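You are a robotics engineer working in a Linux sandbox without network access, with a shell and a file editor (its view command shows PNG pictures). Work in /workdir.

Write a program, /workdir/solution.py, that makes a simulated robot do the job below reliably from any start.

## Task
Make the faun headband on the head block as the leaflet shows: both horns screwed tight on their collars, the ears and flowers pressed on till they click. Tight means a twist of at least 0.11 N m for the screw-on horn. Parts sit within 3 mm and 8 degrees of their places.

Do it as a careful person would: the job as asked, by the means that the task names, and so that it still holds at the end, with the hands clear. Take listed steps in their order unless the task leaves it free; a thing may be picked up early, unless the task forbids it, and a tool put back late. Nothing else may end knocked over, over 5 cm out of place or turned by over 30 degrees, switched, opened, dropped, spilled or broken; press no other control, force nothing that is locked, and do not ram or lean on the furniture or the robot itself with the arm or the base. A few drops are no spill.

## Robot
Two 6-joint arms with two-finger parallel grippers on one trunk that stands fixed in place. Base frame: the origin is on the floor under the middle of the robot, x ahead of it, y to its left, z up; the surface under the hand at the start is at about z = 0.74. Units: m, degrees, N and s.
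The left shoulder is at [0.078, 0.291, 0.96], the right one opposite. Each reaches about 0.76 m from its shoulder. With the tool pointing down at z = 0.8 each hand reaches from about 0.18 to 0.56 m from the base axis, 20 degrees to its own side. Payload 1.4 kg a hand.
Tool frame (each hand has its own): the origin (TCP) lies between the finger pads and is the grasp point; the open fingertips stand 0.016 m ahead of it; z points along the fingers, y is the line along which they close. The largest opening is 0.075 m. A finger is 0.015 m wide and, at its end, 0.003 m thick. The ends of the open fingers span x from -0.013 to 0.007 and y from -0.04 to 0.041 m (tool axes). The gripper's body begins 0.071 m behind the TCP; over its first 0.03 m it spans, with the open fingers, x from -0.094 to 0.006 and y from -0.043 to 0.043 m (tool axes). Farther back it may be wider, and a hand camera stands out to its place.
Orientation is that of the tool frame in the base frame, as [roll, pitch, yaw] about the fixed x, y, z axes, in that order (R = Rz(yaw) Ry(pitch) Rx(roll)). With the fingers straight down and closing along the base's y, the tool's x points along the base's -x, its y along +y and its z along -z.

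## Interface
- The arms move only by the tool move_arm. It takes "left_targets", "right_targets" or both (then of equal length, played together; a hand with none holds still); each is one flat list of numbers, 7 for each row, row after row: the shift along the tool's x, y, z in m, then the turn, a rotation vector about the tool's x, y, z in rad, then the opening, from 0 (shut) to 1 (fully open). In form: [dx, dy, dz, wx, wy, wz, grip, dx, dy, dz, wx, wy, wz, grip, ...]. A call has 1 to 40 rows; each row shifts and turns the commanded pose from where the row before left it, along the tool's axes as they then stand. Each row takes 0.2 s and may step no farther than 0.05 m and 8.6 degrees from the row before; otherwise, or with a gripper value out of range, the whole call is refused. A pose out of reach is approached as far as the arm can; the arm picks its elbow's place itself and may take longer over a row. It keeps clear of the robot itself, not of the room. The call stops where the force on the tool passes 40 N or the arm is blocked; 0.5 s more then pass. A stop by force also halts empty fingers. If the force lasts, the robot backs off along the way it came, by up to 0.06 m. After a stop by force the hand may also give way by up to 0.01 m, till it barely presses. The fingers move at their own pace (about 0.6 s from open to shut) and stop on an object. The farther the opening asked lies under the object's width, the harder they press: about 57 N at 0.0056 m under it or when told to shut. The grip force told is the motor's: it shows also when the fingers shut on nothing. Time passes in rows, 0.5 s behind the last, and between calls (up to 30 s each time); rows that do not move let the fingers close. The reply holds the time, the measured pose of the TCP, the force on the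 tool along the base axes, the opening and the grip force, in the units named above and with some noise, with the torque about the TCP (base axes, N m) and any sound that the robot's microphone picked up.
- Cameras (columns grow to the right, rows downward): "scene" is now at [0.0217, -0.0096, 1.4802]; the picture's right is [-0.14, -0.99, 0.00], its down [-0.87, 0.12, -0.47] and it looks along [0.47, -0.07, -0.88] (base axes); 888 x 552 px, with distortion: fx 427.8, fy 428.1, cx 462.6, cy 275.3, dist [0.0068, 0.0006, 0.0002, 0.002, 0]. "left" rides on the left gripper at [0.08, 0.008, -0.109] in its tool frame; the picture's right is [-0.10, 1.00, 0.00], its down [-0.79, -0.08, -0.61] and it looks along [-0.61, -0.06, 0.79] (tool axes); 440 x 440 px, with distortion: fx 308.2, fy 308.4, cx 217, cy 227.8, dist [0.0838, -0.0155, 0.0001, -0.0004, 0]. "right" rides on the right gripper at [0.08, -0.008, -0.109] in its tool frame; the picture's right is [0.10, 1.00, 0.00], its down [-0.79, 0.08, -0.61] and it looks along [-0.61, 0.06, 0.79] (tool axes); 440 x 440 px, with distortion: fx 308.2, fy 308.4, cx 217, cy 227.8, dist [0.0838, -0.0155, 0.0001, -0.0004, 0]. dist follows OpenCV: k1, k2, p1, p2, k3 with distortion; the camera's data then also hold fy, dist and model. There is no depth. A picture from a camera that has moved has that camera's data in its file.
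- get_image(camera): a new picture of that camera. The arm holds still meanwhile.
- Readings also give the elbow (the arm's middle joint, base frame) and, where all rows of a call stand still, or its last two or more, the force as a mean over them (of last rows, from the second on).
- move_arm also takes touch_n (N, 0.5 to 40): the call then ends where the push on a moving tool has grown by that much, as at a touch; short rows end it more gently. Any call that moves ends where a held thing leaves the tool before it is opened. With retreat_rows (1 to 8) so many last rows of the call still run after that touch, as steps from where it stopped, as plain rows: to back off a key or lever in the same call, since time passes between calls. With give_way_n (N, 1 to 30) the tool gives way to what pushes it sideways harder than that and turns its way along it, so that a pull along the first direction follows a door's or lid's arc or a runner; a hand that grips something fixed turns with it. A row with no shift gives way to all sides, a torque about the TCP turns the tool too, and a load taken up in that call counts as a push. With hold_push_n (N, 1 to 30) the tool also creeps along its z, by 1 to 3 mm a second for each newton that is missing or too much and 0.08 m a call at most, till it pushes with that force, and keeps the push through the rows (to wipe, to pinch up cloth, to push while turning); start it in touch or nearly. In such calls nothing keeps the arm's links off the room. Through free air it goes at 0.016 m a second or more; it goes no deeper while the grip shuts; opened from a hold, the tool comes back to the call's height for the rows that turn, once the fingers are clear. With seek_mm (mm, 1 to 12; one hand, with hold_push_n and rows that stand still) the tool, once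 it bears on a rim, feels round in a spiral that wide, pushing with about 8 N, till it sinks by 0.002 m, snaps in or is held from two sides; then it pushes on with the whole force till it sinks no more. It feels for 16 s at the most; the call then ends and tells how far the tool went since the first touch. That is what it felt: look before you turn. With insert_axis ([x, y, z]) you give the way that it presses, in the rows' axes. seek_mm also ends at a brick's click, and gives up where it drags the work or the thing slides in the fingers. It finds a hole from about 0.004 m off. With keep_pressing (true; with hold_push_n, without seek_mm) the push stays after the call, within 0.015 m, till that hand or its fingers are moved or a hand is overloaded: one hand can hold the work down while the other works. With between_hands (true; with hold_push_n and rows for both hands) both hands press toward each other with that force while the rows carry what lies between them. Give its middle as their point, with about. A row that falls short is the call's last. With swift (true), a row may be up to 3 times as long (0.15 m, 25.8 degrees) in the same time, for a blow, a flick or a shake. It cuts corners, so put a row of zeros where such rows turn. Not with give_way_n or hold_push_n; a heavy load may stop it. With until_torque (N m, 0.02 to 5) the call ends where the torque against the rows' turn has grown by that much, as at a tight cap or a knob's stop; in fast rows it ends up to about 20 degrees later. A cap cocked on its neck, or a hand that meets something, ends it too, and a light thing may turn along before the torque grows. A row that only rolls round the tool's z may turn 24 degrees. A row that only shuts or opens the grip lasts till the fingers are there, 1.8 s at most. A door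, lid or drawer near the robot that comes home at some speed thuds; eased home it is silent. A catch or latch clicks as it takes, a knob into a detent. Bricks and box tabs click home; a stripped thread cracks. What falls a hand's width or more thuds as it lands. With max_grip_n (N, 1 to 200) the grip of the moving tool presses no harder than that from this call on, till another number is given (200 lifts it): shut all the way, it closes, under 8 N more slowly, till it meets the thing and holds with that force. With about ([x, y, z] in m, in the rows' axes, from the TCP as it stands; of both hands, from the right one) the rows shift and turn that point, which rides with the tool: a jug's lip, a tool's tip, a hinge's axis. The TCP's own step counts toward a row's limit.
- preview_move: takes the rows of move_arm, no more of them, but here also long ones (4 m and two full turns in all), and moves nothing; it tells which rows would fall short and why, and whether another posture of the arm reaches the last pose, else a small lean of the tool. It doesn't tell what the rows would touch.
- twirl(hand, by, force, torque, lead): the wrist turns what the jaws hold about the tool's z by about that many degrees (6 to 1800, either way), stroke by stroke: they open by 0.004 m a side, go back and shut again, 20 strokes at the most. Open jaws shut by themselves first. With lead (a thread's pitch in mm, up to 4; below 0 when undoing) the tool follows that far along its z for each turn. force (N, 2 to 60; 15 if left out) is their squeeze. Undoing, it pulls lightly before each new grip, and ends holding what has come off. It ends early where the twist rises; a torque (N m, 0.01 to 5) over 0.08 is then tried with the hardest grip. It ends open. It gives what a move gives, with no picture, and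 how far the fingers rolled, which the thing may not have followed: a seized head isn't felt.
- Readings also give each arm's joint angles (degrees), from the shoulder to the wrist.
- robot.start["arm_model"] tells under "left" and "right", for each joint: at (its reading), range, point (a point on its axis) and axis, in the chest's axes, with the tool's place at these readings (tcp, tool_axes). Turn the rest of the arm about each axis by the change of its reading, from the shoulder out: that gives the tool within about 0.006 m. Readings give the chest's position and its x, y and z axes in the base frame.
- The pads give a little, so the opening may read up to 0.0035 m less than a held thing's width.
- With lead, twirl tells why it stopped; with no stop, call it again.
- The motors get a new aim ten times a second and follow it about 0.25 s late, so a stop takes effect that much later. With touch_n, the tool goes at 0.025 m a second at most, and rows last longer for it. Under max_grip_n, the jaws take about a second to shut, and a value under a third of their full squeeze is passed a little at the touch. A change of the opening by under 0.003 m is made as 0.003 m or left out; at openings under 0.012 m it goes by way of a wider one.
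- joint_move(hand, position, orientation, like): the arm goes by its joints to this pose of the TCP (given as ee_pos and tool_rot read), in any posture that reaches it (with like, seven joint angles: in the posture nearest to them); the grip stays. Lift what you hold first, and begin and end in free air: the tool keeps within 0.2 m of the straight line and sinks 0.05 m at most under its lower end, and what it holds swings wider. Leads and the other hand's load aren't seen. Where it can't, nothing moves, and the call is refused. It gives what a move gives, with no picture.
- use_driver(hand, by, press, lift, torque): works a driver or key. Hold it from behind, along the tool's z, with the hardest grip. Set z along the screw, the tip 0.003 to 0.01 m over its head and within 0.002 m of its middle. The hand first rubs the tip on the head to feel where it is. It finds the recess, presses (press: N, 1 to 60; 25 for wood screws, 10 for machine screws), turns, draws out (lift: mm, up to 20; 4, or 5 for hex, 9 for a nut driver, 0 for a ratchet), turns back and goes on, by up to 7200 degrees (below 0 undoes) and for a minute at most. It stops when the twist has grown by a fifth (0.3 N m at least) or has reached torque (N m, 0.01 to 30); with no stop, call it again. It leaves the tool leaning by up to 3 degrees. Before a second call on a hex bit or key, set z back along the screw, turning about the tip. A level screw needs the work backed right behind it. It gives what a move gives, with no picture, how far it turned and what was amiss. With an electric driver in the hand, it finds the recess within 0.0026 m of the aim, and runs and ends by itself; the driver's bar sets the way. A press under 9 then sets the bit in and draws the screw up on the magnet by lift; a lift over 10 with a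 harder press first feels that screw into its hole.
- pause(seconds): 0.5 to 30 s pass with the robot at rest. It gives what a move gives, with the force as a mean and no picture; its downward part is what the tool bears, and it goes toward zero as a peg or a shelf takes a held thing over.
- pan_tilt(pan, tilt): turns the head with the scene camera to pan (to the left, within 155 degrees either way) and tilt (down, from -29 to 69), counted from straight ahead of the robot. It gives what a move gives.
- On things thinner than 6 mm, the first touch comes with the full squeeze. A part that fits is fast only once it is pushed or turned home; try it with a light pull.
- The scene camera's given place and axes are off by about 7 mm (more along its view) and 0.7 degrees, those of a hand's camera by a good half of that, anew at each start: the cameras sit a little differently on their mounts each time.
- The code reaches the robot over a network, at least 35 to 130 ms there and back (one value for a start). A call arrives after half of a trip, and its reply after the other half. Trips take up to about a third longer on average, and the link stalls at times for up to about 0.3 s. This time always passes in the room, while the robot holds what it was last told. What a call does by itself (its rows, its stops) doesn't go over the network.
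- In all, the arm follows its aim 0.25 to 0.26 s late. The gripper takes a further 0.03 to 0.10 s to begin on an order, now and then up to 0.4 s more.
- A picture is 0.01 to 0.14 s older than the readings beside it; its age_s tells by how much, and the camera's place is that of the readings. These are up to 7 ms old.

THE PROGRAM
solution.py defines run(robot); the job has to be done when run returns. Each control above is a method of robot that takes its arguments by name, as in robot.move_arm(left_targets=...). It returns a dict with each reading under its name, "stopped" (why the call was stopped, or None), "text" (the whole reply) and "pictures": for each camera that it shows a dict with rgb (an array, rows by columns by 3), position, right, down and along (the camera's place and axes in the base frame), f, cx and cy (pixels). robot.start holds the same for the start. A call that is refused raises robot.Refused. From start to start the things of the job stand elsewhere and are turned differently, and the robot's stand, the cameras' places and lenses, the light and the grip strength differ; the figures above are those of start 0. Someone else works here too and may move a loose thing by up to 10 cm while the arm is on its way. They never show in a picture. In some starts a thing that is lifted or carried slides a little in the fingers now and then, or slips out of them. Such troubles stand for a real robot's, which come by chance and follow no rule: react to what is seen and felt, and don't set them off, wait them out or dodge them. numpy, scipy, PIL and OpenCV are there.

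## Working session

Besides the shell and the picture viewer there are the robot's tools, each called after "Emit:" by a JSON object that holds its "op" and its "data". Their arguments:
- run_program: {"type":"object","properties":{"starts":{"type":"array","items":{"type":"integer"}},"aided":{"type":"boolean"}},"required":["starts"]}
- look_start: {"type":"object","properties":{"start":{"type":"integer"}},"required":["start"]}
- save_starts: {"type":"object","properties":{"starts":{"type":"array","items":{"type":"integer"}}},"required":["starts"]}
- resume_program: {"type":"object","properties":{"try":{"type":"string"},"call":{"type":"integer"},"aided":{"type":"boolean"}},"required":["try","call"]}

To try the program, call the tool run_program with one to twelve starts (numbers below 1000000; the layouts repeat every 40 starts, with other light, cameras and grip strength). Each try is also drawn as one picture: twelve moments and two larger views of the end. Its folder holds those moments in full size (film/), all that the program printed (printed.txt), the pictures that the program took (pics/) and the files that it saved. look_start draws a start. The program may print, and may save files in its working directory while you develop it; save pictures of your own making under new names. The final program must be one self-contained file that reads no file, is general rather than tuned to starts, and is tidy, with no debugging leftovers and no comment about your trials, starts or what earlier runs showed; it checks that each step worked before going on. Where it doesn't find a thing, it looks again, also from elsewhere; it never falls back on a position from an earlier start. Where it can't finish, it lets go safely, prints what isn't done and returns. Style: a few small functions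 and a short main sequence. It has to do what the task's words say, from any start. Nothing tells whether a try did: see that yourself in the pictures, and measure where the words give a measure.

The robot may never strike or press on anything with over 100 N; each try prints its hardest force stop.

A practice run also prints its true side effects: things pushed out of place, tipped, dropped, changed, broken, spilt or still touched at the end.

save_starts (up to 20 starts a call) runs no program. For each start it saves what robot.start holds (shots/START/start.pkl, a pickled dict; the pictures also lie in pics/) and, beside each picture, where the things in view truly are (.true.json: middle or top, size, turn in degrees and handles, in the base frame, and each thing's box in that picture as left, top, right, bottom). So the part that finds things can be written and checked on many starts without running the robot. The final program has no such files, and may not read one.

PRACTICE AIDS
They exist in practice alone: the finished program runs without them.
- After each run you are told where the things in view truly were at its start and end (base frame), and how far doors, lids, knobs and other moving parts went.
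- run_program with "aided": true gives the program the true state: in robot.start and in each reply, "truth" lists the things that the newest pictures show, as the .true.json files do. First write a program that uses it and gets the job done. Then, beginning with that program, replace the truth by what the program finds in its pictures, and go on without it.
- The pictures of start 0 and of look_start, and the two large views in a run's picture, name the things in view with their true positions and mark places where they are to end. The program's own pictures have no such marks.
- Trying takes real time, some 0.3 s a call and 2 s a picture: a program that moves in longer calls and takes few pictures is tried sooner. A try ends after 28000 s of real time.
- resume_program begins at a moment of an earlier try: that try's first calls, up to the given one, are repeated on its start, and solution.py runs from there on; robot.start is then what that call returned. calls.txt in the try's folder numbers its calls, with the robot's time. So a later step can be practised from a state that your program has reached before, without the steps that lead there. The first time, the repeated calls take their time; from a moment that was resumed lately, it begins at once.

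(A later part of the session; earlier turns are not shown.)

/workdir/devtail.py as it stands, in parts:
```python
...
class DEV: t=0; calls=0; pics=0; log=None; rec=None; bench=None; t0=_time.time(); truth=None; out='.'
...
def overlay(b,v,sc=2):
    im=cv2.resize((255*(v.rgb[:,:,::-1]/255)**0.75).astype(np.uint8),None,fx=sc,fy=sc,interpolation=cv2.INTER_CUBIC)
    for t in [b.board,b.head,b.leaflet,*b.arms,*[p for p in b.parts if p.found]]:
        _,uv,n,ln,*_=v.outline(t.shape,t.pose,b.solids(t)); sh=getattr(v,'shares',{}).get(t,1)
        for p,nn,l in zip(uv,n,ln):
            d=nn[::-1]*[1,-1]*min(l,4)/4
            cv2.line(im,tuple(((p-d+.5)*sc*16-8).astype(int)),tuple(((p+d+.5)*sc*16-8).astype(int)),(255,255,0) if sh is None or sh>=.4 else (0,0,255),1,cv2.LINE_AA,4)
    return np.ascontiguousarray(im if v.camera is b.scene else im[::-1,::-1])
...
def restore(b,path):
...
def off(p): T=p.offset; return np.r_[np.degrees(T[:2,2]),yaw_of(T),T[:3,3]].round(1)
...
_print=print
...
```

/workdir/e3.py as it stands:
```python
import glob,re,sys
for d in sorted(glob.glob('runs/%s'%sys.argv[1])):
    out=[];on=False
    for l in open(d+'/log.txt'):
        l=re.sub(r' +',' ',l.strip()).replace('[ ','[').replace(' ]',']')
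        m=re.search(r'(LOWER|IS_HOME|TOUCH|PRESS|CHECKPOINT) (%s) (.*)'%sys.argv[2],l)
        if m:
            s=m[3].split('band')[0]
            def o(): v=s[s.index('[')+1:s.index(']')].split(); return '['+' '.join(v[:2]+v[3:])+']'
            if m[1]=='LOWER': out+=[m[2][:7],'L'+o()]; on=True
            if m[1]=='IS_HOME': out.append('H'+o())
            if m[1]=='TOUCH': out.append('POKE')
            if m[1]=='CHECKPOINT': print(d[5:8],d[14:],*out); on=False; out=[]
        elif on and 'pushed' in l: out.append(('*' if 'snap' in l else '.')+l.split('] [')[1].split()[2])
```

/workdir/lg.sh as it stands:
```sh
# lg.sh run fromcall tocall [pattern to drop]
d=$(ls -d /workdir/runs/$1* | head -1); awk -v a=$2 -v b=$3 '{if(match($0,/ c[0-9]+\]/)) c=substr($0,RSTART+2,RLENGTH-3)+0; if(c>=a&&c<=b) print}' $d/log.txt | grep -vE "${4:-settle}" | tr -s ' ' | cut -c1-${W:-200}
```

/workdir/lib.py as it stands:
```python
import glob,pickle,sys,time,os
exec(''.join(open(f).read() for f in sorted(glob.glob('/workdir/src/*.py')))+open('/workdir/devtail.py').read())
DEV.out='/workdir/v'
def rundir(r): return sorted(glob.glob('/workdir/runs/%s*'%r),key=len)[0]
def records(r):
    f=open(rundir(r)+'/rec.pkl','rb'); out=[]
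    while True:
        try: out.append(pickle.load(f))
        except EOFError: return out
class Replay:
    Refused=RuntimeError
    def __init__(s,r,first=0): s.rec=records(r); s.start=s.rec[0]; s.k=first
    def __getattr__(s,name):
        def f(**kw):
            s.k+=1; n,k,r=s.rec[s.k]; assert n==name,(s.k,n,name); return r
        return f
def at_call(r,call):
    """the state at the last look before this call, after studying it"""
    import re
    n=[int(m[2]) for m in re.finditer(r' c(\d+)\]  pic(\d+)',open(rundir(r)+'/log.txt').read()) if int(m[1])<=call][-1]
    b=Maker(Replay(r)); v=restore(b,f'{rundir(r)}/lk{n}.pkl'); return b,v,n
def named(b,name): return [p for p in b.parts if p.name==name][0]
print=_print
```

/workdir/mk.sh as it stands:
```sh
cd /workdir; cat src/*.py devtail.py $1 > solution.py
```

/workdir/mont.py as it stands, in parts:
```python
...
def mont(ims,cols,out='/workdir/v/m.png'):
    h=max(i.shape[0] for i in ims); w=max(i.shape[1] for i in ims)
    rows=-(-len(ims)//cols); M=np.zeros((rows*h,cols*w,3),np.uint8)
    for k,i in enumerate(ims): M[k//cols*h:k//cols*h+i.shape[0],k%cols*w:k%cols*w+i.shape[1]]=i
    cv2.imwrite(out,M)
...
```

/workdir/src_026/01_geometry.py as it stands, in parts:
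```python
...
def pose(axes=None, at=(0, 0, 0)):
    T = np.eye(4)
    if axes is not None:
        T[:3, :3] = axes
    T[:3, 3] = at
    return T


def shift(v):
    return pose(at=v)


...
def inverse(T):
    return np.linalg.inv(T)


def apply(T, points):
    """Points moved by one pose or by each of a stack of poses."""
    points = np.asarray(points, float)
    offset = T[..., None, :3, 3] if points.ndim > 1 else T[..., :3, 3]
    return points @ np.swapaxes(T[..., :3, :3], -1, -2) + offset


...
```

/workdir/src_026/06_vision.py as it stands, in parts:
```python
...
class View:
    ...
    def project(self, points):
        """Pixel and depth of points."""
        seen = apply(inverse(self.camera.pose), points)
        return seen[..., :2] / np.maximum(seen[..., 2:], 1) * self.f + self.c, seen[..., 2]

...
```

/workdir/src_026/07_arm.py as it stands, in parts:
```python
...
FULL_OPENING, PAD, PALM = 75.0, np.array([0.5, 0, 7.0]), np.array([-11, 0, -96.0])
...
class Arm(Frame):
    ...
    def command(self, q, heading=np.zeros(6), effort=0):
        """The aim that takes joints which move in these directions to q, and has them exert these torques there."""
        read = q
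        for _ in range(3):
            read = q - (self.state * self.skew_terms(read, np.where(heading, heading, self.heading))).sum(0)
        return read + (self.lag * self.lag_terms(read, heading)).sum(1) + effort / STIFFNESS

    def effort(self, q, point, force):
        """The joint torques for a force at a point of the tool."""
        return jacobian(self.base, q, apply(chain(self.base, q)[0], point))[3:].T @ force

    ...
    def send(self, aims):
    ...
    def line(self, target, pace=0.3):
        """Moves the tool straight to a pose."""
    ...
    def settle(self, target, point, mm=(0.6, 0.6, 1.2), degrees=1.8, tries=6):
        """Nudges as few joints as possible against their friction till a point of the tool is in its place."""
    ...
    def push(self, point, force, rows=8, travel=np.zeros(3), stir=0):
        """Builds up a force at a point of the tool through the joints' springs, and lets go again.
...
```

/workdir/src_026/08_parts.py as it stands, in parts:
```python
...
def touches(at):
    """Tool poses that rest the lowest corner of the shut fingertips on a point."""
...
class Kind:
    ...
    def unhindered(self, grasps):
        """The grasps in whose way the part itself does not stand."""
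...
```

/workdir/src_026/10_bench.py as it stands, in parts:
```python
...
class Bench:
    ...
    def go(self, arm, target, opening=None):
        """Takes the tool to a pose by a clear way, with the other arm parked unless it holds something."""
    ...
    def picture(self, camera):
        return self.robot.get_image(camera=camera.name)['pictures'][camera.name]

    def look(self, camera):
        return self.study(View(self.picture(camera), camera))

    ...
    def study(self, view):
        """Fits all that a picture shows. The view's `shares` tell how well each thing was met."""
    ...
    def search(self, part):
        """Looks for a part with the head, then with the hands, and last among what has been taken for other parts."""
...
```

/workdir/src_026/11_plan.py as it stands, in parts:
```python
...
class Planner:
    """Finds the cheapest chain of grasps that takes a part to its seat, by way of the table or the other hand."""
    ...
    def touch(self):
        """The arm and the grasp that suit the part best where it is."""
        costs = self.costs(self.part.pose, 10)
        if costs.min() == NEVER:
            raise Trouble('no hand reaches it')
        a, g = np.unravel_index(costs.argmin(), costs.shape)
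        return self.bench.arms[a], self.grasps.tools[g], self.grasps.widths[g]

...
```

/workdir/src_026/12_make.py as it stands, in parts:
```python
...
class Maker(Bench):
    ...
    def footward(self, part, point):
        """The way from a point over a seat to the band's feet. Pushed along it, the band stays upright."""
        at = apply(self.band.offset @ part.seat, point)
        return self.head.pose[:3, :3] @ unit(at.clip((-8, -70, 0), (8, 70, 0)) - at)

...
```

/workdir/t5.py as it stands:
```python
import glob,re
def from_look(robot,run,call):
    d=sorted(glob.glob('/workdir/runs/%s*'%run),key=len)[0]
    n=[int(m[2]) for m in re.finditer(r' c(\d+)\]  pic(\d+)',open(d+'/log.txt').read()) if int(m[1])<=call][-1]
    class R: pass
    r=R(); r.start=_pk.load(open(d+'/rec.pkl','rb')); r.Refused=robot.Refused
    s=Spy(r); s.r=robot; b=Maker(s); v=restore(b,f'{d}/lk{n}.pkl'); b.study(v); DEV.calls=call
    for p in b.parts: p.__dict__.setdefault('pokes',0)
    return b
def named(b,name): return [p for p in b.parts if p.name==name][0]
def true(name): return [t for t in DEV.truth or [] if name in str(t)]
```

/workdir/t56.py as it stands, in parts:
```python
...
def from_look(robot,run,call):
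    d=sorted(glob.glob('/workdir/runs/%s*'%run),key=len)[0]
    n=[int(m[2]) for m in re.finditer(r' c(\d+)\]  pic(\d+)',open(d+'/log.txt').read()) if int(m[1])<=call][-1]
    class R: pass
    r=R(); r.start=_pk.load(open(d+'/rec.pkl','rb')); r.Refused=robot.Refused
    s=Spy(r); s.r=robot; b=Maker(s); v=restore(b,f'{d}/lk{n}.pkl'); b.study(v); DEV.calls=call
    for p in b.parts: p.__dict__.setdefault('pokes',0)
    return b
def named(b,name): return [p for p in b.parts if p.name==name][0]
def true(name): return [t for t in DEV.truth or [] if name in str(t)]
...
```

```bash
cd /workdir && cat > t6.py <<'E'
def run(robot):
  try:
    b=from_look(robot,'025_start3',952); part=named(b,'left ear')
    arm, tool, _ = Planner(b, part, part.kind.unhindered(touches(part.kind.top * Z))).touch()
    arm.heard=''; point=part.kind.top*Z; own,way=apply(inverse(tool),point),b.footward(part,point)
    tool=shift((0,-3,0))@tool
    b.go(arm, part.pose @ shift(10 * Z) @ tool @ shift(-15 * Z), 0)
    b.look(arm.camera)
    arm.line(part.pose @ shift(3 * Z) @ tool)
    b.look(arm.camera)
    arm.settle(part.pose @ shift(2 * Z) @ tool, PAD, 1, 3, 5)
    arm.line(part.pose @ shift(-1.5 * Z) @ tool, 0.08)
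    for f in (0,7,10,14,21):
        if f: arm.push(own,f*way)
        b.picture(arm.camera); t=true('left faun')[0]
        _print(f,apply(inverse(part.pose)@arm.pose,own),DEV.last[arm.name+'_ft_force'],arm.heard,t['centre'],t['yaw'],t['tilt'],t['foot_top_z'])
        if arm.clicked: break
  except Exception: _print(_tb.format_exc())
E
cat t5.py t6.py > t56.py; sh mk.sh t56.py; export OMP_NUM_THREADS=1; python e3.py '026*' '[a-z ]*rose|\w+ daisy|sunflower' | cut -c1-150 | grep -v -E "\] \. \* H[^H]*$" 
```

```text
026 11 left pi L[0.1 -5.2 0.4 0.7 2.4] .-0.13 *-0.9 H[-0.3 -2.6 0.2 0.5 -0.]
026 11 right p L[0.1 -1.2 0.5 0. 1.8] .0.01 *-0.86 H[0.6 -1.3 0.2 0.2 0.3]
026 11 left da L[-0.9 -4.6 1.2 1.9 1.9] .-0.45 *-0.71 H[-2.4 -5.7 0.7 2. -0.9]
026 11 right d L[-2.6 5.2 0.3 0.3 2.] .-0.06 *-1.11 H[-1.6 2. -0.3 0.6 1.2]
026 11 sunflow L[1.7 -0.9 -1.3 -0.1 3.] .-0.29 *-0.9 H[-1.4 -0.1 -0.7 -0.2 0.7]
026 11 red ros L[-1. 0.8 0.2 -0.4 1.2] .-0.15 *-1.11 H[-0.8 1.3 -0. -0.3 0.]
026 14 left pi L[-0.9 -0.5 0.6 -0.2 2.4] .0.1 *-1.26 H[0.3 -0.5 -0. -0.1 0.3]
026 14 right p L[1.9 -0.2 -1.1 -0. 2.] .0.15 *-1.88 H[1.2 -0.5 -0.6 -0.2 0.8]
026 14 left da L[-3.4 -1.5 0.2 -0.3 3.2] .-0.69 .-1.51 .1.05 .0.45 H[-1. 1.1 -0.6 -0.7 2.8] POKE .-0.55 .-0.21 .-4.04 .-2.41 .-0.12 *0.54 H[-0.7 0.5 -
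026 14 right d L[-0.8 -0.7 0.3 -0.3 2.4] .-0.09 *-1.09 H[-1.8 -0.5 0.7 0. 0.1]
026 14 sunflow L[2. -1.6 0.9 1.6 1.3] .-1.02 .-0.03 .0. .0.77 H[-0.7 -3.3 -0. 0.9 1.1] POKE .-2.45 *-4.22 H[-2.5 -4.9 1.4 1. 0.4]
026 14 red ros L[0.8 0.1 -0.1 -0.9 1.6] .0.13 *-0.92 H[0. -0.6 -0. 0.3 0.1]
026 15 left pi L[-0.4 -1.1 0.9 -0.6 2.3] .0.02 *-0.89 H[-0.3 -0.2 0.1 -0.3 0.1]
026 15 left da L[-4.4 -0. 1.2 0.2 2.7] .-0.09 *-0.8 H[-3.1 0.8 0.1 -0. 0.8]
026 15 right d L[2.1 -3.4 0.4 0.2 2.9] .-0.12 *-1.06 H[-0.4 2. -0.5 -0.1 0.9]
026 15 POKE sunflow L[1.1 -0.3 -1.8 -0.3 4.9] *-5.74 H[1.3 -0.5 -0.8 -0.4 -0.4]
026 15 POKE POKE red ros L[-1.5 0.1 0.6 0.3 1.] .0.15 *-0.82 H[-2.3 -0.4 0.2 0.4 0.5]
026 16 left pi L[-0.6 -2.1 0.2 0.9 1.9] .-0.29 *-0.75 H[-0.1 -0.8 -0.1 0.6 0.2]
026 16 right p L[-0. 0.6 0.4 0.1 1.6] .-0.37 *-0.73 H[-0. -0.1 0.1 0.4 0.1]
026 16 left da L[0. -1.4 -1. -1.1 2.4] .0.34 .0.15 .-0.39 .0.86 H[-0.5 -3.1 -0.8 0.1 3.] POKE .-1.06 .0.29 .-12.79 .-15.72 .0.12 .0.03 H[-0.1 -1.8 0.2
026 16 right d L[0.5 0.3 0.7 -0.6 2.8] .-0.04 *-1.19 H[0. -4.2 0.1 -0. 1.6]
026 16 sunflow L[0.6 -0.2 -1.1 0. 2.3] .-0.3 *-1.27 H[-1. 0.2 -0.4 0.1 0.3]
026 16 red ros L[0.9 -0.1 0.1 -0.4 1.5] .-0.19 *-0.97 H[1.1 -0.7 -0.9 0.1 0.1]
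026 17 left pi L[1.4 -1.2 0.4 0.4 1.7] *-1.35 H[0.9 0.1 0.2 0.2 0.3]
026 17 right p L[1.8 0. 0. -0. 1.6] .0.15 *-1.22 H[1. 0.1 -0.1 0.2 0.4]
026 17 left da L[0.4 3.3 -0. -1.6 2.3] .-0.66 .0.04 .-0.26 *-1.26 H[0.2 3.5 0.1 -0.9 0.6]
026 17 right d L[-0.7 -0.5 -0.5 -0. 3.1] .-0.19 *-0.78 H[-2.7 -1.1 0.3 0.3 1.]
026 17 sunflow L[6.7 0.3 -2.4 0.2 2.3] .0.09 *-0.98 H[1.7 0.3 -2.1 -0. 0.6]
026 17 red ros L[0.5 0.6 0.2 -0.3 1.7] .-0.09 *-0.89 H[-0.5 1.5 -0.1 0.1 0.3]
026 19 left pi L[-0.8 -1.2 0.6 0.4 1.3] .-0.67 *-1.04 H[-1.2 -0.8 0.5 0.3 0.2]
026 19 right p L[0.8 0.8 -0.2 -0.7 1.5] .-0.31 *-0.54 H[1.3 0.7 -0.5 -0.3 0.3]
026 19 left da L[4.3 0.3 -0.2 -0.3 0.8] .-0.31 *-1.1 H[-0.4 0.6 0.2 0.1 -0.1]
026 19 right d L[-0.8 0.5 -1.8 0.7 2.7] .-0.65 *-0.74 H[-1.6 1. -0.1 0.4 1.3]
026 19 sunflow L[1.7 -1. -0.6 0. 2.3] .-0.34 *-0.54 H[-0.7 -0.5 -1.1 0.1 0.5]
026 19 POKE red ros L[1.9 -1.2 -0.3 -0.4 1.7] .-0.08 *-1.33 H[-0. -1.6 0.1 0.3 0.]
026 20 left pi L[-0.1 -1.2 0.5 0.3 1.5] .-0.29 *-0.91 H[-1.2 -0.6 0.5 0.7 0.3]
026 20 right p L[1.4 -0.4 0.2 -0.3 2.1] .-0.25 *-0.37 H[0.9 -1. 0.2 0.5 0.3]
026 20 left da L[1.2 -2.4 -1. 0.4 2.5] .0.03 *-1.83 H[0.5 -1.5 0.3 0.1 1.1]
026 20 right d L[-3.4 1.2 0.3 0.1 2.5] .0.29 .0.18 .0.93 .-0.93 H[-5.1 0.5 4.7 1.7 3.1] .-7.81 sunflow L[1.1 0.4 -0.6 -0.2 2.4] .-0.26 *-1.43 H[-0.9 -
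026 20 red ros L[0.7 0.5 0.3 -0.2 1.6] .-0.2 *-0.67 H[-0.5 -0.6 0.2 0.2 0.3]
026 21 left pi L[0.4 -1. 0.4 0.2 1.4] .-0.14 *-0.81 H[-0. -0.9 0.1 0.3 0.2]
026 21 right p L[0.7 -0.7 0.3 0.2 1.6] .0.01 *-0.92 H[0.2 -0.9 -0.1 0.3 0.2]
026 21 left da L[-1.9 0.3 0.3 -0.1 3.1] .0.01 *-0.66 H[-2.8 0.9 -0.1 -0.1 1.1]
026 21 right d L[2.9 -2. 0.2 0.2 2.9] .-0.24 *-0.98 H[2. -1.2 -0.2 0.1 1.6]
026 21 sunflow L[2. -2. -0.5 0.2 3.2] .-0.4 .-0.08 .0.13 .0.37 H[-0.4 -1. -0.2 -0. 1.7] POKE .0.18 *-0.98 H[-0. -1. 0.2 1.4 1.]
026 21 red ros L[0.3 -1.7 0.1 0. 1.7] .-0.08 *-1.3 H[0.2 -1.4 -0.3 0.2 0.3]
026 22 left pi L[0.5 -1. 0.5 0.3 1.4] .-0.22 *-0.91 H[0.1 0.1 0.7 0.4 0.]
026 22 right p L[-0.1 -1.6 0.5 0.4 1.7] .-0.03 *-1.04 H[0.3 -1.1 -0. 0.2 0.3]
026 22 left da L[4.4 1.7 -0.7 -0.4 1.7] .-0.4 .-0.76 .0.65 .-0.26 H[2. 2. -0.6 -0.1 2.2] POKE .0.49 .-0.2 .-8.16 .-28.96 .-1.11 .0.02 H[1.1 1.2 -1.3 -
026 22 right d L[-3.1 -0.1 -0.2 0.2 2.6] .0.18 *-0.95 H[-4.6 0.6 0.7 -0.1 1.]
026 22 sunflow L[1.6 1.3 -1.2 -0.2 3.2] .-0.08 .0.55 .-0.33 .-0. H[-2.4 0.2 -1.3 -0.5 1.9] POKE .-0.15 *-0.81 H[-2.3 -1. 1.1 -0.7 1.2]
026 22 red ros L[-2.4 -4.8 1.1 0.4 1.8] .-0.13 *-1.18 H[-2. -2.9 0.5 0.8 -0.1]
026 23 left pi L[2.9 1.8 1.4 -0.4 2.1] .-0.3 *-1.05 H[1.7 -0.4 1.3 -0.2 -0.3]
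026 23 right p L[-0.4 -3.3 0.3 -0. 2.3] .-0.18 *-1.82 H[0.8 -1.1 -0.1 -0. 0.2]
026 23 left da L[7.3 -0.2 -0.4 0.3 0.7] .-0.05 *-1.08 H[-2. 0.5 0.6 0.2 0.2]
026 23 right d L[-1. 0.9 1.1 -0. 0.6] .-0.18 *-0.87 H[1.8 1.5 -0.1 -0.7 1.]
026 23 sunflow L[2.5 0.7 -0.6 0.5 0.5] .0.24 *-1.37 H[1.5 2.2 -0.9 -0.1 0.5]
026 23 red ros L[0.8 1.3 0.3 0.1 1.5] .-0.24 *-0.86 H[0.1 0.9 -0.2 0.5 0.1]
026 5 left pi L[-0.6 -2.4 0.7 0.6 2.3] .-0.27 *-1.36 H[-0.5 -0.9 0.2 0.5 0.4]
026 5 right p L[-1.1 -0.6 0.4 0.7 1.9] .-0.46 *-0.93 H[-0.9 -1.4 0.3 1.2 0.3]
026 5 left da L[-1.8 0.9 0.5 0.2 3.5] .-0.62 *-0.38 H[-2.8 -0.2 -0.4 -0.2 1.3]
026 5 right d L[-1.9 2.1 1.4 -0.4 1.2] .-0.27 *-0.43 H[-4.7 0.5 0.5 -0.3 1.]
026 5 sunflow L[-0.6 0.8 1.1 0.1 1.9] .-0.03 *-2.34 H[-2. 0.4 2.1 -0.1 0.2]
026 5 red ros L[0.7 2.5 -0.5 -1. 2.] *-1.3 H[-0.5 0.1 -0. -0.5 0.1]
026 7 left pi L[-0.1 -1. 0.3 0.8 1.5] .-0.34 *-1.05 H[-1. -1. 0.3 0.6 0.3]
026 7 right p L[0.7 0.5 0.1 -0.9 1.8] .0.33 *-1.29 H[0.1 0.5 -0.2 -0.8 0.4]
026 7 left da L[-2.8 0.3 0.8 -0. 2.] .-0.06 *-0.77 H[-2.8 0.6 0.8 -0. 0.4]
026 7 right d L[0. 2.2 0.4 0. 2.9] .-0.34 *-1.03 H[-2. 2.1 -0.7 0. 1.1]
026 7 sunflow L[3.3 -0.4 -1.3 -0.3 2.2] .-0.23 *-0.8 H[-0.3 -0.1 -1. 0.1 0.5]
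026 7 red ros L[0.4 0.4 0. -0.3 1.3] .-0.1 *-0.64 H[0.8 0.3 -0.5 -0.3 0.2]
```

Emit:
{"op": "resume_program", "data": {"try": "025_start3", "call": 952, "aided": true}}

```text
start 3: the program ran to its end; ended at 2179 s after 23 calls; force stops 0; side effects: fb ear0 is still touched; picture: runs/029_start3/film.png
truly, at the start (base frame, m): vine headband middle [0.506, 0.32, 0.815], turned 58.0 degrees; moss collar middle [0.532, -0.194, 0.754], turned 77.0 degrees; moss collar middle [0.441, -0.319, 0.745], turned 78.0 degrees; screw-on horn middle [0.615, -0.048, 0.762], turned 90.0 degrees; left faun ear middle [0.419, 0.565, 0.75], turned 43.0 degrees; screw-on horn middle [0.466, -0.218, 0.761], turned -126.0 degrees; right faun ear middle [0.444, -0.017, 0.756], turned -150.0 degrees; red rose middle [0.5, -0.282, 0.761], turned 41.0 degrees; white daisy middle [0.331, 0.449, 0.752], turned -35.0 degrees; white daisy middle [0.351, 0.183, 0.761], turned 139.0 degrees; pink rose middle [0.608, -0.192, 0.761], turned 104.0 degrees; yellow sunflower middle [0.337, 0.05, 0.752], turned -54.0 degrees; filling funnel middle [0.588, -0.5, 0.808], turned -90.0 degrees; head block middle [0.48, 0.125, 0.824], turned -90.0 degrees; headband board middle [0.48, 0.125, 0.754], turned -90.0 degrees; cup rack middle [0.7, -0.47, 0.783], turned -90.0 degrees
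truly, at the end (base frame, m): vine headband middle [0.46, 0.124, 0.855], turned -90.0 degrees; moss collar middle [0.481, 0.165, 0.907], turned 141.0 degrees; moss collar middle [0.481, 0.083, 0.907], turned 46.0 degrees; screw-on horn middle [0.485, 0.165, 0.949], turned -93.0 degrees; left faun ear middle [0.482, 0.236, 0.884], turned -90.0 degrees; screw-on horn middle [0.486, 0.083, 0.949], turned -90.0 degrees; right faun ear middle [0.443, -0.016, 0.754], turned -149.0 degrees; red rose middle [0.5, -0.282, 0.761], turned 41.0 degrees; white daisy middle [0.331, 0.449, 0.752], turned -35.0 degrees; white daisy middle [0.351, 0.183, 0.761], turned 139.0 degrees; pink rose middle [0.608, -0.192, 0.761], turned 104.0 degrees; yellow sunflower middle [0.337, 0.05, 0.752], turned -54.0 degrees; head block middle [0.48, 0.125, 0.824], turned -90.0 degrees; headband board middle [0.48, 0.125, 0.754], turned -90.0 degrees; headband leaflet middle [0.75, 0.125, 0.873], turned -90.0 degrees; filling funnel middle [0.588, -0.5, 0.808], turned -90.0 degrees
0 [ 1.76 -4.25 23.24] [2.2, -0.6, 1.3]  [0.482, 0.24, 0.881] -90.0 6 [0.854, 0.907]
7 [ 0.12 -5.92 22.6 ] [-1.8, -0.4, -0.5]  [0.48, 0.239, 0.882] -90.0 2 [0.856, 0.909]
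10 [ 1.6  -7.19 21.82] [1.5, -0.3, 1.4]  [0.482, 0.237, 0.884] -90.0 9 [0.855, 0.914]
14 [ 2.21 -7.98 21.87] [-1.0, 1.4, -0.2]  [0.482, 0.237, 0.885] -89.0 10 [0.855, 0.914]
21 [ 2.16 -7.34 21.52] [0.2, 0.8, 0.3]  [0.482, 0.236, 0.884] -90.0 9 [0.854, 0.914]
```

```bash
cd /workdir && cat > t6.py <<'E'
def run(robot):
  try:
    b=from_look(robot,'025_start3',952); part=named(b,'left ear')
    arm, tool, _ = Planner(b, part, part.kind.unhindered(touches(part.kind.top * Z))).touch()
    arm.heard=''; point=part.kind.top*Z; tool=shift((-1,-2,0))@tool; own,way=apply(inverse(tool),point),b.footward(part,point)
    b.go(arm, part.pose @ shift(10 * Z) @ tool @ shift(-15 * Z), 0)
    b.look(arm.camera)
    arm.line(part.pose @ shift(3 * Z) @ tool)
    b.look(arm.camera)
    arm.settle(part.pose @ shift(2 * Z) @ tool, PAD, 1, 3, 5)
    own=apply(inverse(arm.pose)@part.pose,point+2*Z)
    arm.line(part.pose @ shift(-3.5 * Z) @ inverse(part.pose)@arm.pose, 0.08)
    def aside(): return (apply(part.host.pose @ part.seat, point) - apply(arm.pose, own))*(1,1,0)
    def see(f):
        b.picture(b.scene); t=true('left faun')[0]
        _print(f,aside(),DEV.last[arm.name+'_ft_force'],arm.heard,t['centre'],t['yaw'],t.get('tilt'),[(h['centre'][1:],h.get('tilt')) for h in true('collar')])
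    see(0)
    for f in (3,3,6,6,14,14,21):
        arm.push(own,-f*Z,10,aside()); see(f)
        if arm.clicked: break
    q=arm.q
    for f in (10,14,21,28):
        arm.send([arm.command(q,effort=arm.effort(q,own,-Z*f*k)) for k in (.7,.85,1,1)]); see(f)
  except Exception: _print(_tb.format_exc())
E
cat t5.py t6.py > t56.py; sh mk.sh t56.py
```

```text
(no output)
```

Emit:
{"op": "resume_program", "data": {"try": "025_start3", "call": 952, "aided": true}}

```text
start 3: the program ran to its end; ended at 2189 s after 33 calls; force stops 0; side effects: fb ear0 is still touched; picture: runs/030_start3/film.png
truly, at the start (base frame, m): vine headband middle [0.506, 0.32, 0.815], turned 58.0 degrees; moss collar middle [0.532, -0.194, 0.754], turned 77.0 degrees; moss collar middle [0.441, -0.319, 0.745], turned 78.0 degrees; screw-on horn middle [0.615, -0.048, 0.762], turned 90.0 degrees; left faun ear middle [0.419, 0.565, 0.75], turned 43.0 degrees; screw-on horn middle [0.466, -0.218, 0.761], turned -126.0 degrees; right faun ear middle [0.444, -0.017, 0.756], turned -150.0 degrees; red rose middle [0.5, -0.282, 0.761], turned 41.0 degrees; white daisy middle [0.331, 0.449, 0.752], turned -35.0 degrees; white daisy middle [0.351, 0.183, 0.761], turned 139.0 degrees; pink rose middle [0.608, -0.192, 0.761], turned 104.0 degrees; yellow sunflower middle [0.337, 0.05, 0.752], turned -54.0 degrees; filling funnel middle [0.588, -0.5, 0.808], turned -90.0 degrees; head block middle [0.48, 0.125, 0.824], turned -90.0 degrees; headband board middle [0.48, 0.125, 0.754], turned -90.0 degrees; cup rack middle [0.7, -0.47, 0.783], turned -90.0 degrees
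truly, at the end (base frame, m): vine headband middle [0.461, 0.127, 0.858], turned -90.0 degrees; moss collar middle [0.48, 0.169, 0.908], turned 141.0 degrees; moss collar middle [0.481, 0.088, 0.912], turned 46.0 degrees; screw-on horn middle [0.485, 0.171, 0.95], turned -93.0 degrees; left faun ear middle [0.48, 0.242, 0.878], turned -89.0 degrees; screw-on horn middle [0.486, 0.09, 0.953], turned -90.0 degrees; right faun ear middle [0.443, -0.016, 0.754], turned -149.0 degrees; red rose middle [0.5, -0.282, 0.761], turned 41.0 degrees; white daisy middle [0.331, 0.449, 0.752], turned -35.0 degrees; white daisy middle [0.351, 0.183, 0.761], turned 139.0 degrees; pink rose middle [0.608, -0.192, 0.761], turned 104.0 degrees; yellow sunflower middle [0.337, 0.05, 0.752], turned -54.0 degrees; head block middle [0.48, 0.125, 0.824], turned -90.0 degrees; headband board middle [0.48, 0.125, 0.754], turned -90.0 degrees; headband leaflet middle [0.75, 0.125, 0.873], turned -90.0 degrees; filling funnel middle [0.588, -0.5, 0.808], turned -90.0 degrees
0 [-2.12 -2.31 -0.  ] [-3.1, 0.0, -0.6]  [0.481, 0.241, 0.879] -89.0 8 [([0.165, 0.907], 0), ([0.083, 0.907], 0)]
3 [-0.83  0.33 -0.  ] [0.2, 0.3, 0.6]  [0.479, 0.239, 0.881] -89.0 1 [([0.165, 0.907], 0), ([0.083, 0.907], 0)]
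3 [-0.96 -0.18 -0.  ] [1.6, -0.9, 0.8]  [0.479, 0.239, 0.882] -89.0 1 [([0.165, 0.907], 0), ([0.083, 0.907], 0)]
6 [-0.69  0.98 -0.  ] [-2.9, 0.4, -1.5]  [0.479, 0.238, 0.883] -89.0 3 [([0.165, 0.907], 0), ([0.083, 0.907], 0)]
6 [-1.06  0.72 -0.  ] [-2.8, 0.1, 0.0]  [0.48, 0.238, 0.883] -89.0 5 [([0.165, 0.907], 0), ([0.083, 0.907], 0)]
14 [-0.68  0.03 -0.  ] [-0.9, 0.2, -0.6] heard: snap [0.48, 0.239, 0.88] -90.0 0 [([0.165, 0.907], 0), ([0.083, 0.907], 0)]
10 [ 0.21 -1.73  0.  ] [4.2, 1.7, 11.0] heard: snap [0.48, 0.24, 0.88] -90.0 0 [([0.165, 0.907], 0), ([0.084, 0.908], 0)]
14 [ 0.79 -3.19  0.  ] [1.4, 1.3, 14.6] heard: snap [0.48, 0.242, 0.878] -89.0 2 [([0.169, 0.908], 2), ([0.087, 0.911], 2)]
21 [ 2.83 -4.13  0.  ] [-1.0, 1.7, 20.8] heard: snap [0.479, 0.242, 0.878] -89.0 2 [([0.169, 0.908], 2), ([0.087, 0.911], 2)]
28 [ 5.75 -5.39  0.  ] [2.9, 1.5, 28.0] heard: snap [0.48, 0.242, 0.878] -89.0 2 [([0.169, 0.908], 2), ([0.088, 0.912], 2)]
```

```bash
cd /workdir && W=150 sh lg.sh 026_start20 1020 1200 "settle| pic| force \[|fingers" | sed 's/^\[[ 0-9.]* c/[/' | awk '/off \[/{l=$0;next} {if(l&&/pushed/)print l; if(l&&p)print l; l=""; p=0; print}' | head -50
```

```text
[1034] off [ -1.2 0.2 -56.7 -0.9 0.4 9.4]
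[1043] pushed [ 0.86 -0.02 -2.87] [ 0.12 -0.96 -0.08] [ 0.2 -0.7 -0.1] 
[1065] off [ 1.2 -1. -59. -2.2 0.5 8.4]
[1074] pushed [ 0.86 -0.02 -2.88] [ 2.48 -0.13 -0.07] [-0.2 -1. -0. ] 
[1084] off [ 1.1 0.7 -61.2 0.8 -0.1 9.1]
[1087] pushed [ 0.86 -0.02 -2.87] [ 1.24 -1.45 -7.46] [-0.3 -0.1 -0.2] 
[1089] off [ 1. 0.6 -61.7 2.8 -1.7 1.7]
[1091] pushed [ 0.87 -0.02 -2.87] [-1.55 0.71 -0.42] [ 0. -0.4 -0.2] 
[1102] off [ -1.5 0.3 -59.7 0. 0. 9.3]
[1105] pushed [ 0.86 -0.02 -2.87] [ 0.12 -1.17 -8.56] [ 0. 0.1 -0.1] 
[1107] off [ -0.4 0.5 -59.7 4.3 -0.9 1.8]
[1109] pushed [ 0.96 -0.02 -2.84] [-4.32 -0.03 -1.08] [-0.2 0.1 -0.1] 
[1122] off [ 0. -0.1 -61.2 -1.6 -0.5 10.3]
[1125] pushed [ 1.05 -0.02 -2.81] [ 1.18 0.23 -1.24] [ 0.4 -0.8 -0.1] 
[1136] off [ 0.6 1.7 -60. 1.8 -0.2 10.1]
[1139] pushed [ 1.05 -0.02 -2.81] [-0.16 -1.64 -8.5 ] [ 0. -0.1 -0.4] 
[1141] off [ -1. 0.4 -61.3 2.6 -1.4 1.7]
[1143] pushed [ 1.06 -0.02 -2.81] [-0.64 -0.34 -0.14] [-0.3 -0.7 -0.3] 
[1146] PRINT right daisy: it does not go onto its pin ['carry', 'set_on', 'lower']
[1147] PLAN right daisy right w27 [ 0.64 0.47 -0.6 ] seat 45
[1167] off [-0.5 0.9 44.2 -0.3 1.5 10.7]
[1173] pushed [ 1.06 -0.01 -2.81] [ 2.48 -0.04 -6.1 ] [ 0. -0.1 -0.3] 
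[1175] LOWER right daisy None [-3.4 1.2 44.4 0.3 0.1 2.5] band [-2.6 0.1 -0.2 0.2 0. 0.3] head [0.3 0.1 0. ]
[1177] pushed [ 0.99 -0.01 -2.83] [2.91 1.16 0.29] [ 0.4 -0.6 -0.1] 
[1179] pushed [ 4.63 -0.04 -13.21] [0.35 0.87 0.18] [-0.1 -0.2 -0.1] 
[1181] pushed [ 0.99 -0.01 -2.83] [ 0.81 -1.26 0.93] [ 0.5 -0.8 -0.3] 
[1183] pushed [ 6.28 -0.05 -17.93] [ 0.16 0.67 -0.93] [ 0.1 -0.1 -0.1] 
[1183] PRESS right daisy None [-5. 0.5 43.8 4.9 1.8 2.9] band [-2.6 0.1 -0.2 0.2 0. 0.3] head [0.3 0.1 0. ]
[1184] TEXT move_arm None ['heard: thud']
[1185] TEXT move_arm None ['heard: thud']
[1193] IS_HOME right daisy False [-5.1 0.5 43.8 4.7 1.7 3.1] band [ 0.1 0.2 -0.3 0.4 0.4 -0.2] head [0.4 0.1 0.1]
[1195] adopt [] missing ['right daisy'] top 0
[1195] adopt [('right daisy', 594.0, -331.0, 755.0, 65)] missing [] top 0.21
[1199] adopt [] missing ['right daisy'] top 0.08
[1199] PRINT right daisy: it is not where it was ['inspect']
```

```bash
cd /workdir && export OMP_NUM_THREADS=1 && grep -E " pic" runs/026_start20/log.txt | awk '{if(match($0,/ c[0-9]+\]/)) c=substr($0,RSTART+2,RLENGTH-3)+0; if(c>=1080&&c<=1176) printf "%s:%s ", c, $3}'; cat > q3.py <<'E'
exec(open('lib.py').read())
from mont import mont
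run,name=sys.argv[1:3]; ims=[]
b=Maker(Replay(run))
for n in sys.argv[3:]:
    v=restore(b,f'{rundir(run)}/lk{n}.pkl'); b.study(v); p=named(b,name)
    c=v.project(apply(p.pose,2*Z))[0]; sc=4; im=overlay(b,v,sc)[::-1,::-1]; x,y=np.int32(c*sc).clip(200,1560)
    print(n,v.camera.name,off(p),(v.eye-p.pose[:3,3]).round(),'band',off(b.band),v.shares.get(p),v.shares.get(b.band)); ims.append(np.ascontiguousarray(im[y-200:y+200,x-200:x+200][::-1,::-1]))
mont(ims,4)
E
```

```text
1080:pic304 1083:pic305 1084:pic306 1088:pic307 1089:pic308 1092:pic309 1093:pic310 1096:pic311 1097:pic312 1101:pic313 1102:pic314 1106:pic315 1107:pic316 1110:pic317 1111:pic318 1114:pic319 1115:pic320 1118:pic321 1119:pic322 1121:pic323 1122:pic324 1126:pic325 1127:pic326 1130:pic327 1131:pic328 1135:pic329 1136:pic330 1140:pic331 1141:pic332 1144:pic333 1145:pic334 1150:pic335 1152:pic336 1155:pic337 1156:pic338 1161:pic339 1162:pic340 1166:pic341 1167:pic342 1174:pic343 1175:pic344 
```

```bash
cd /workdir && export OMP_NUM_THREADS=1 && python q3.py 026_start20 'right daisy' 313 314 315 316 317 318 341 342 343 344
```

```text
313 left [ -1.7   0.3 -59.6   0.2   0.    9.2] [ 21. 351. 151.] band [ 0.1 -0.1  0.2  0.4  0.4  0.1] None 0.9023132617455841
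314 right [ -1.2   0.2 -59.6  -0.    0.    9.2] [-127.   47.   19.] band [ 0.1 -0.2  0.2  0.4  0.4  0.1] 0.6661958408527264 0.7223650796196066
315 left [  0.6   0.4 -59.8   4.   -0.9   2.2] [ 21. 352. 159.] band [-1.9 -0.3  0.1  0.3  0.3  0.1] None 0.8330911521335925
316 right [ -0.5   0.5 -59.5   4.4  -0.9   1.8] [-127.   47.   19.] band [-1.9 -0.2  0.2  0.4  0.3  0.3] 0.6292807356275317 0.7354236378620889
317 left [  1.4   0.9 -59.8   3.2  -0.7   2.2] [ 25. 352. 161.] band [-3.6 -0.4  0.1  0.3  0.3  0.3] None 0.8533634404579749
318 right [  1.9   1.8 -57.9   2.8  -1.4   1.8] [-127.   47.   19.] band [-3.6 -0.2  0.2  0.4  0.3  0.6] 0.661947405227087 0.7786347178437126
341 left [-0.1 -2.3 44.2  0.3  2.5 11.6] [-208.  128.   21.] band [-3.7  0.1 -0.1  0.3 -0.1  0.5] 0.7592998357800222 0.8253299751110265
342 right [-0.5  0.9 43.3 -0.3  1.6 10.6] [  -6. -142.   15.] band [-3.7  0.1 -0.1  0.3 -0.1  0.5] 0.7419451848088355 0.7788363855535193
343 left [-3.1 -3.4 44.7  0.6  0.4  3.7] [-210.  130.   28.] band [-2.6  0.1 -0.1  0.2  0.   0.3] 0.7284061753742045 0.849344267372259
344 right [-4.3  0.7 44.6  0.7 -0.2  2.4] [  -7. -142.   16.] band [-2.5  0.1 -0.2  0.2  0.   0.3] 0.6019647458852957 0.8470235194807352
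```

View /workdir/v/m.png

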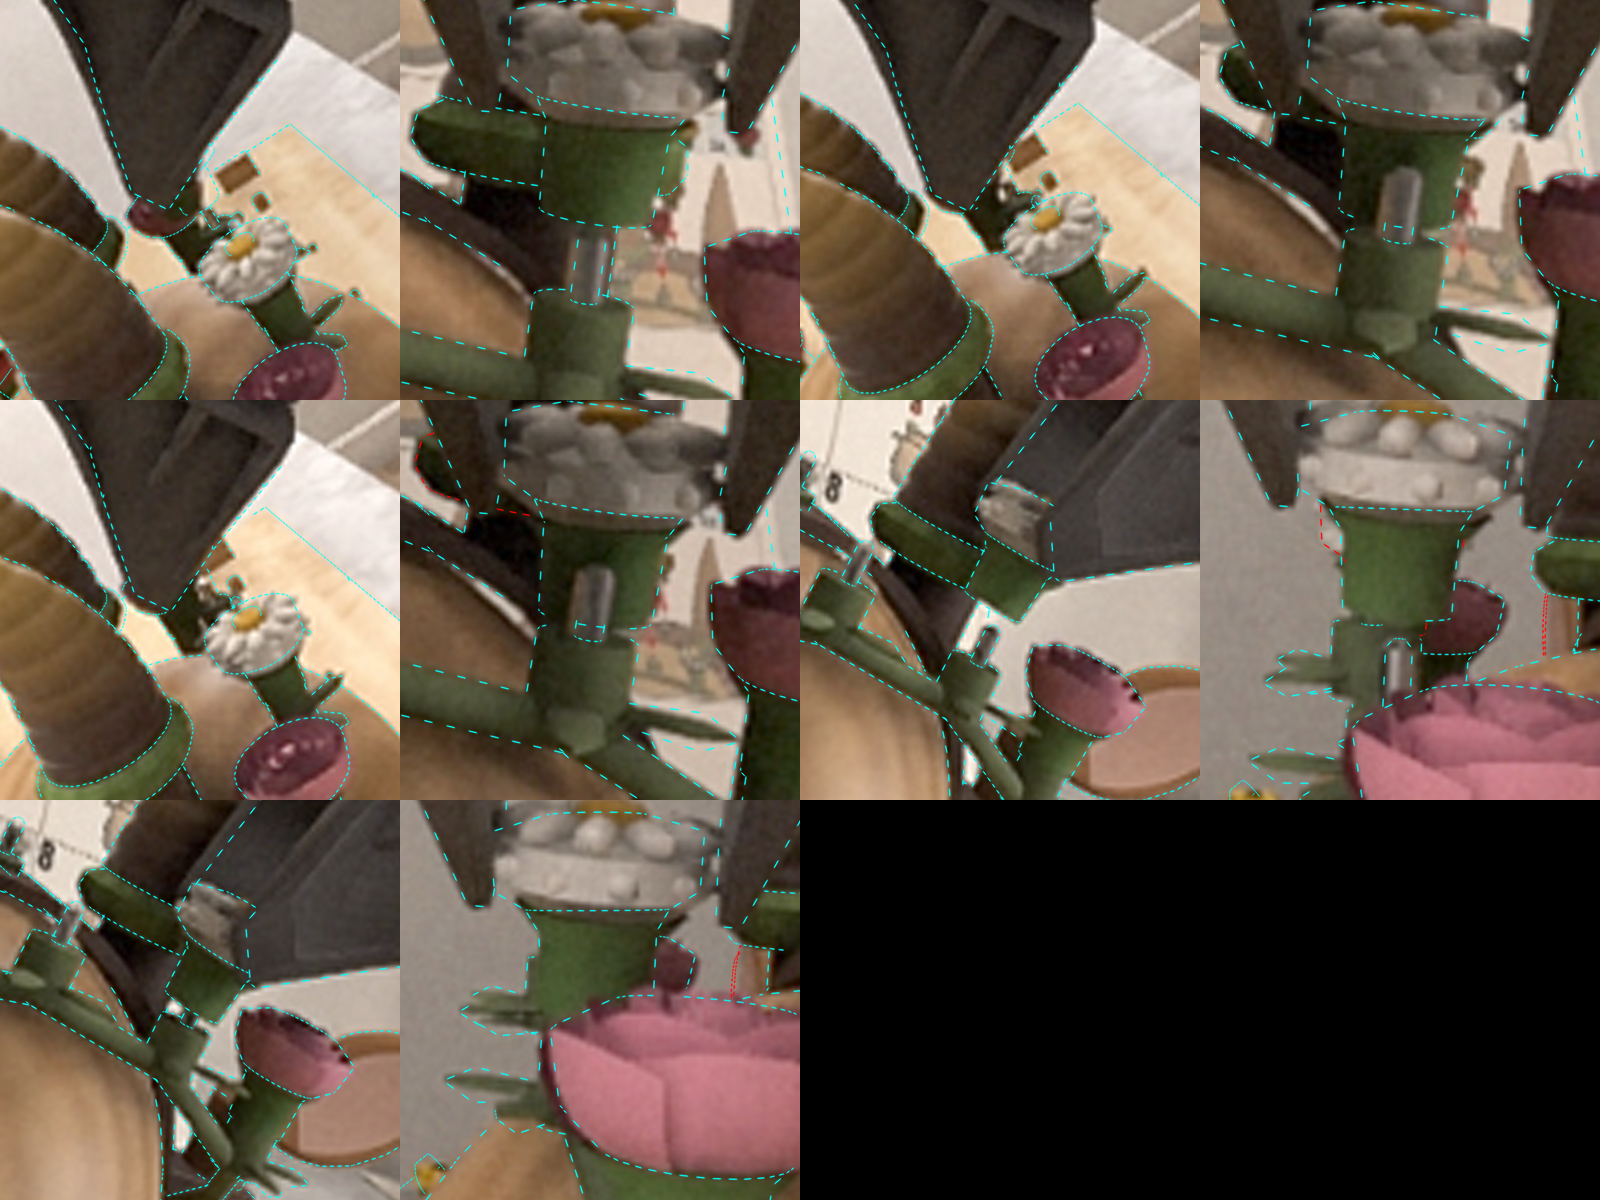

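```bash
cd /workdir && cat > e12.py <<'E'
import glob,re,sys,collections
tab=collections.defaultdict(list)
for d in sorted(glob.glob('runs/%s'%sys.argv[1])):
    L=open(d+'/log.txt').read().splitlines(); name=arm=None; pics=[]; first=True
    for i,l in enumerate(L):
        if m:=re.search(r'PLAN ([a-z ]*?) (left|right) w',l): name,arm=m[1],m[2]; pics=[]; first=True
        if name and ' pic' in l and not re.search(r'pic\d+ (%s|scene)'%arm,l):
            m=re.search(' '+name.replace('left ','L').replace('right ','R')+r':([\d.]+)',l); pics.append((int(re.search(r'pic(\d+)',l)[1]),float(m[1]) if m else 0))
        if 'pushed' in l and first and name:
            first=False; ok=any('LOWER' in x for x in L[i:i+5])
            if not pics: pics=[(0,0)]
            tab[(pics[0][1]>.4,pics[-1][1]>.4)].append(ok)
            if not ok or pics[-1][1]<.4: print(d[5:],name,arm,ok,pics[0],[p[1] for p in pics[1:]])
for k,v in tab.items(): print(k,sum(v),len(v))
E
python e12.py '026*'
```

```text
026_start11 right daisy right False (282, 0.69) [0.55, 0.71, 0.56]
026_start11 right daisy right False (342, 0.36) [0.5, 0.46, 0.51]
026_start11 sunflower left False (387, 0.95) [0.85, 0.87]
026_start11 sunflower left False (435, 0.95) [1.0, 0.82, 0.95]
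026_start14 right pink rose left True (264, 0) [0]
026_start14 sunflower left True (311, 0.6) [0, 0.45, 0]
026_start15 right ear right False (212, 0.95) [0.91, 0.88]
026_start15 sunflower left True (336, 0) [0]
026_start16 right ear left True (234, 0) [0, 0]
026_start16 left daisy right False (281, 0.8) [0.79, 0.68, 0.68]
026_start16 red rose right False (375, 0.85) [0.81, 0.85, 0.88]
026_start17 left ear left False (204, 0.49) [0]
026_start20 right ear left True (218, 0) [0, 0]
026_start20 right daisy right False (286, 0.79) [0.67, 0, 0]
(True, True) 91 97
(False, True) 0 1
(False, False) 4 4
(True, False) 1 3
```

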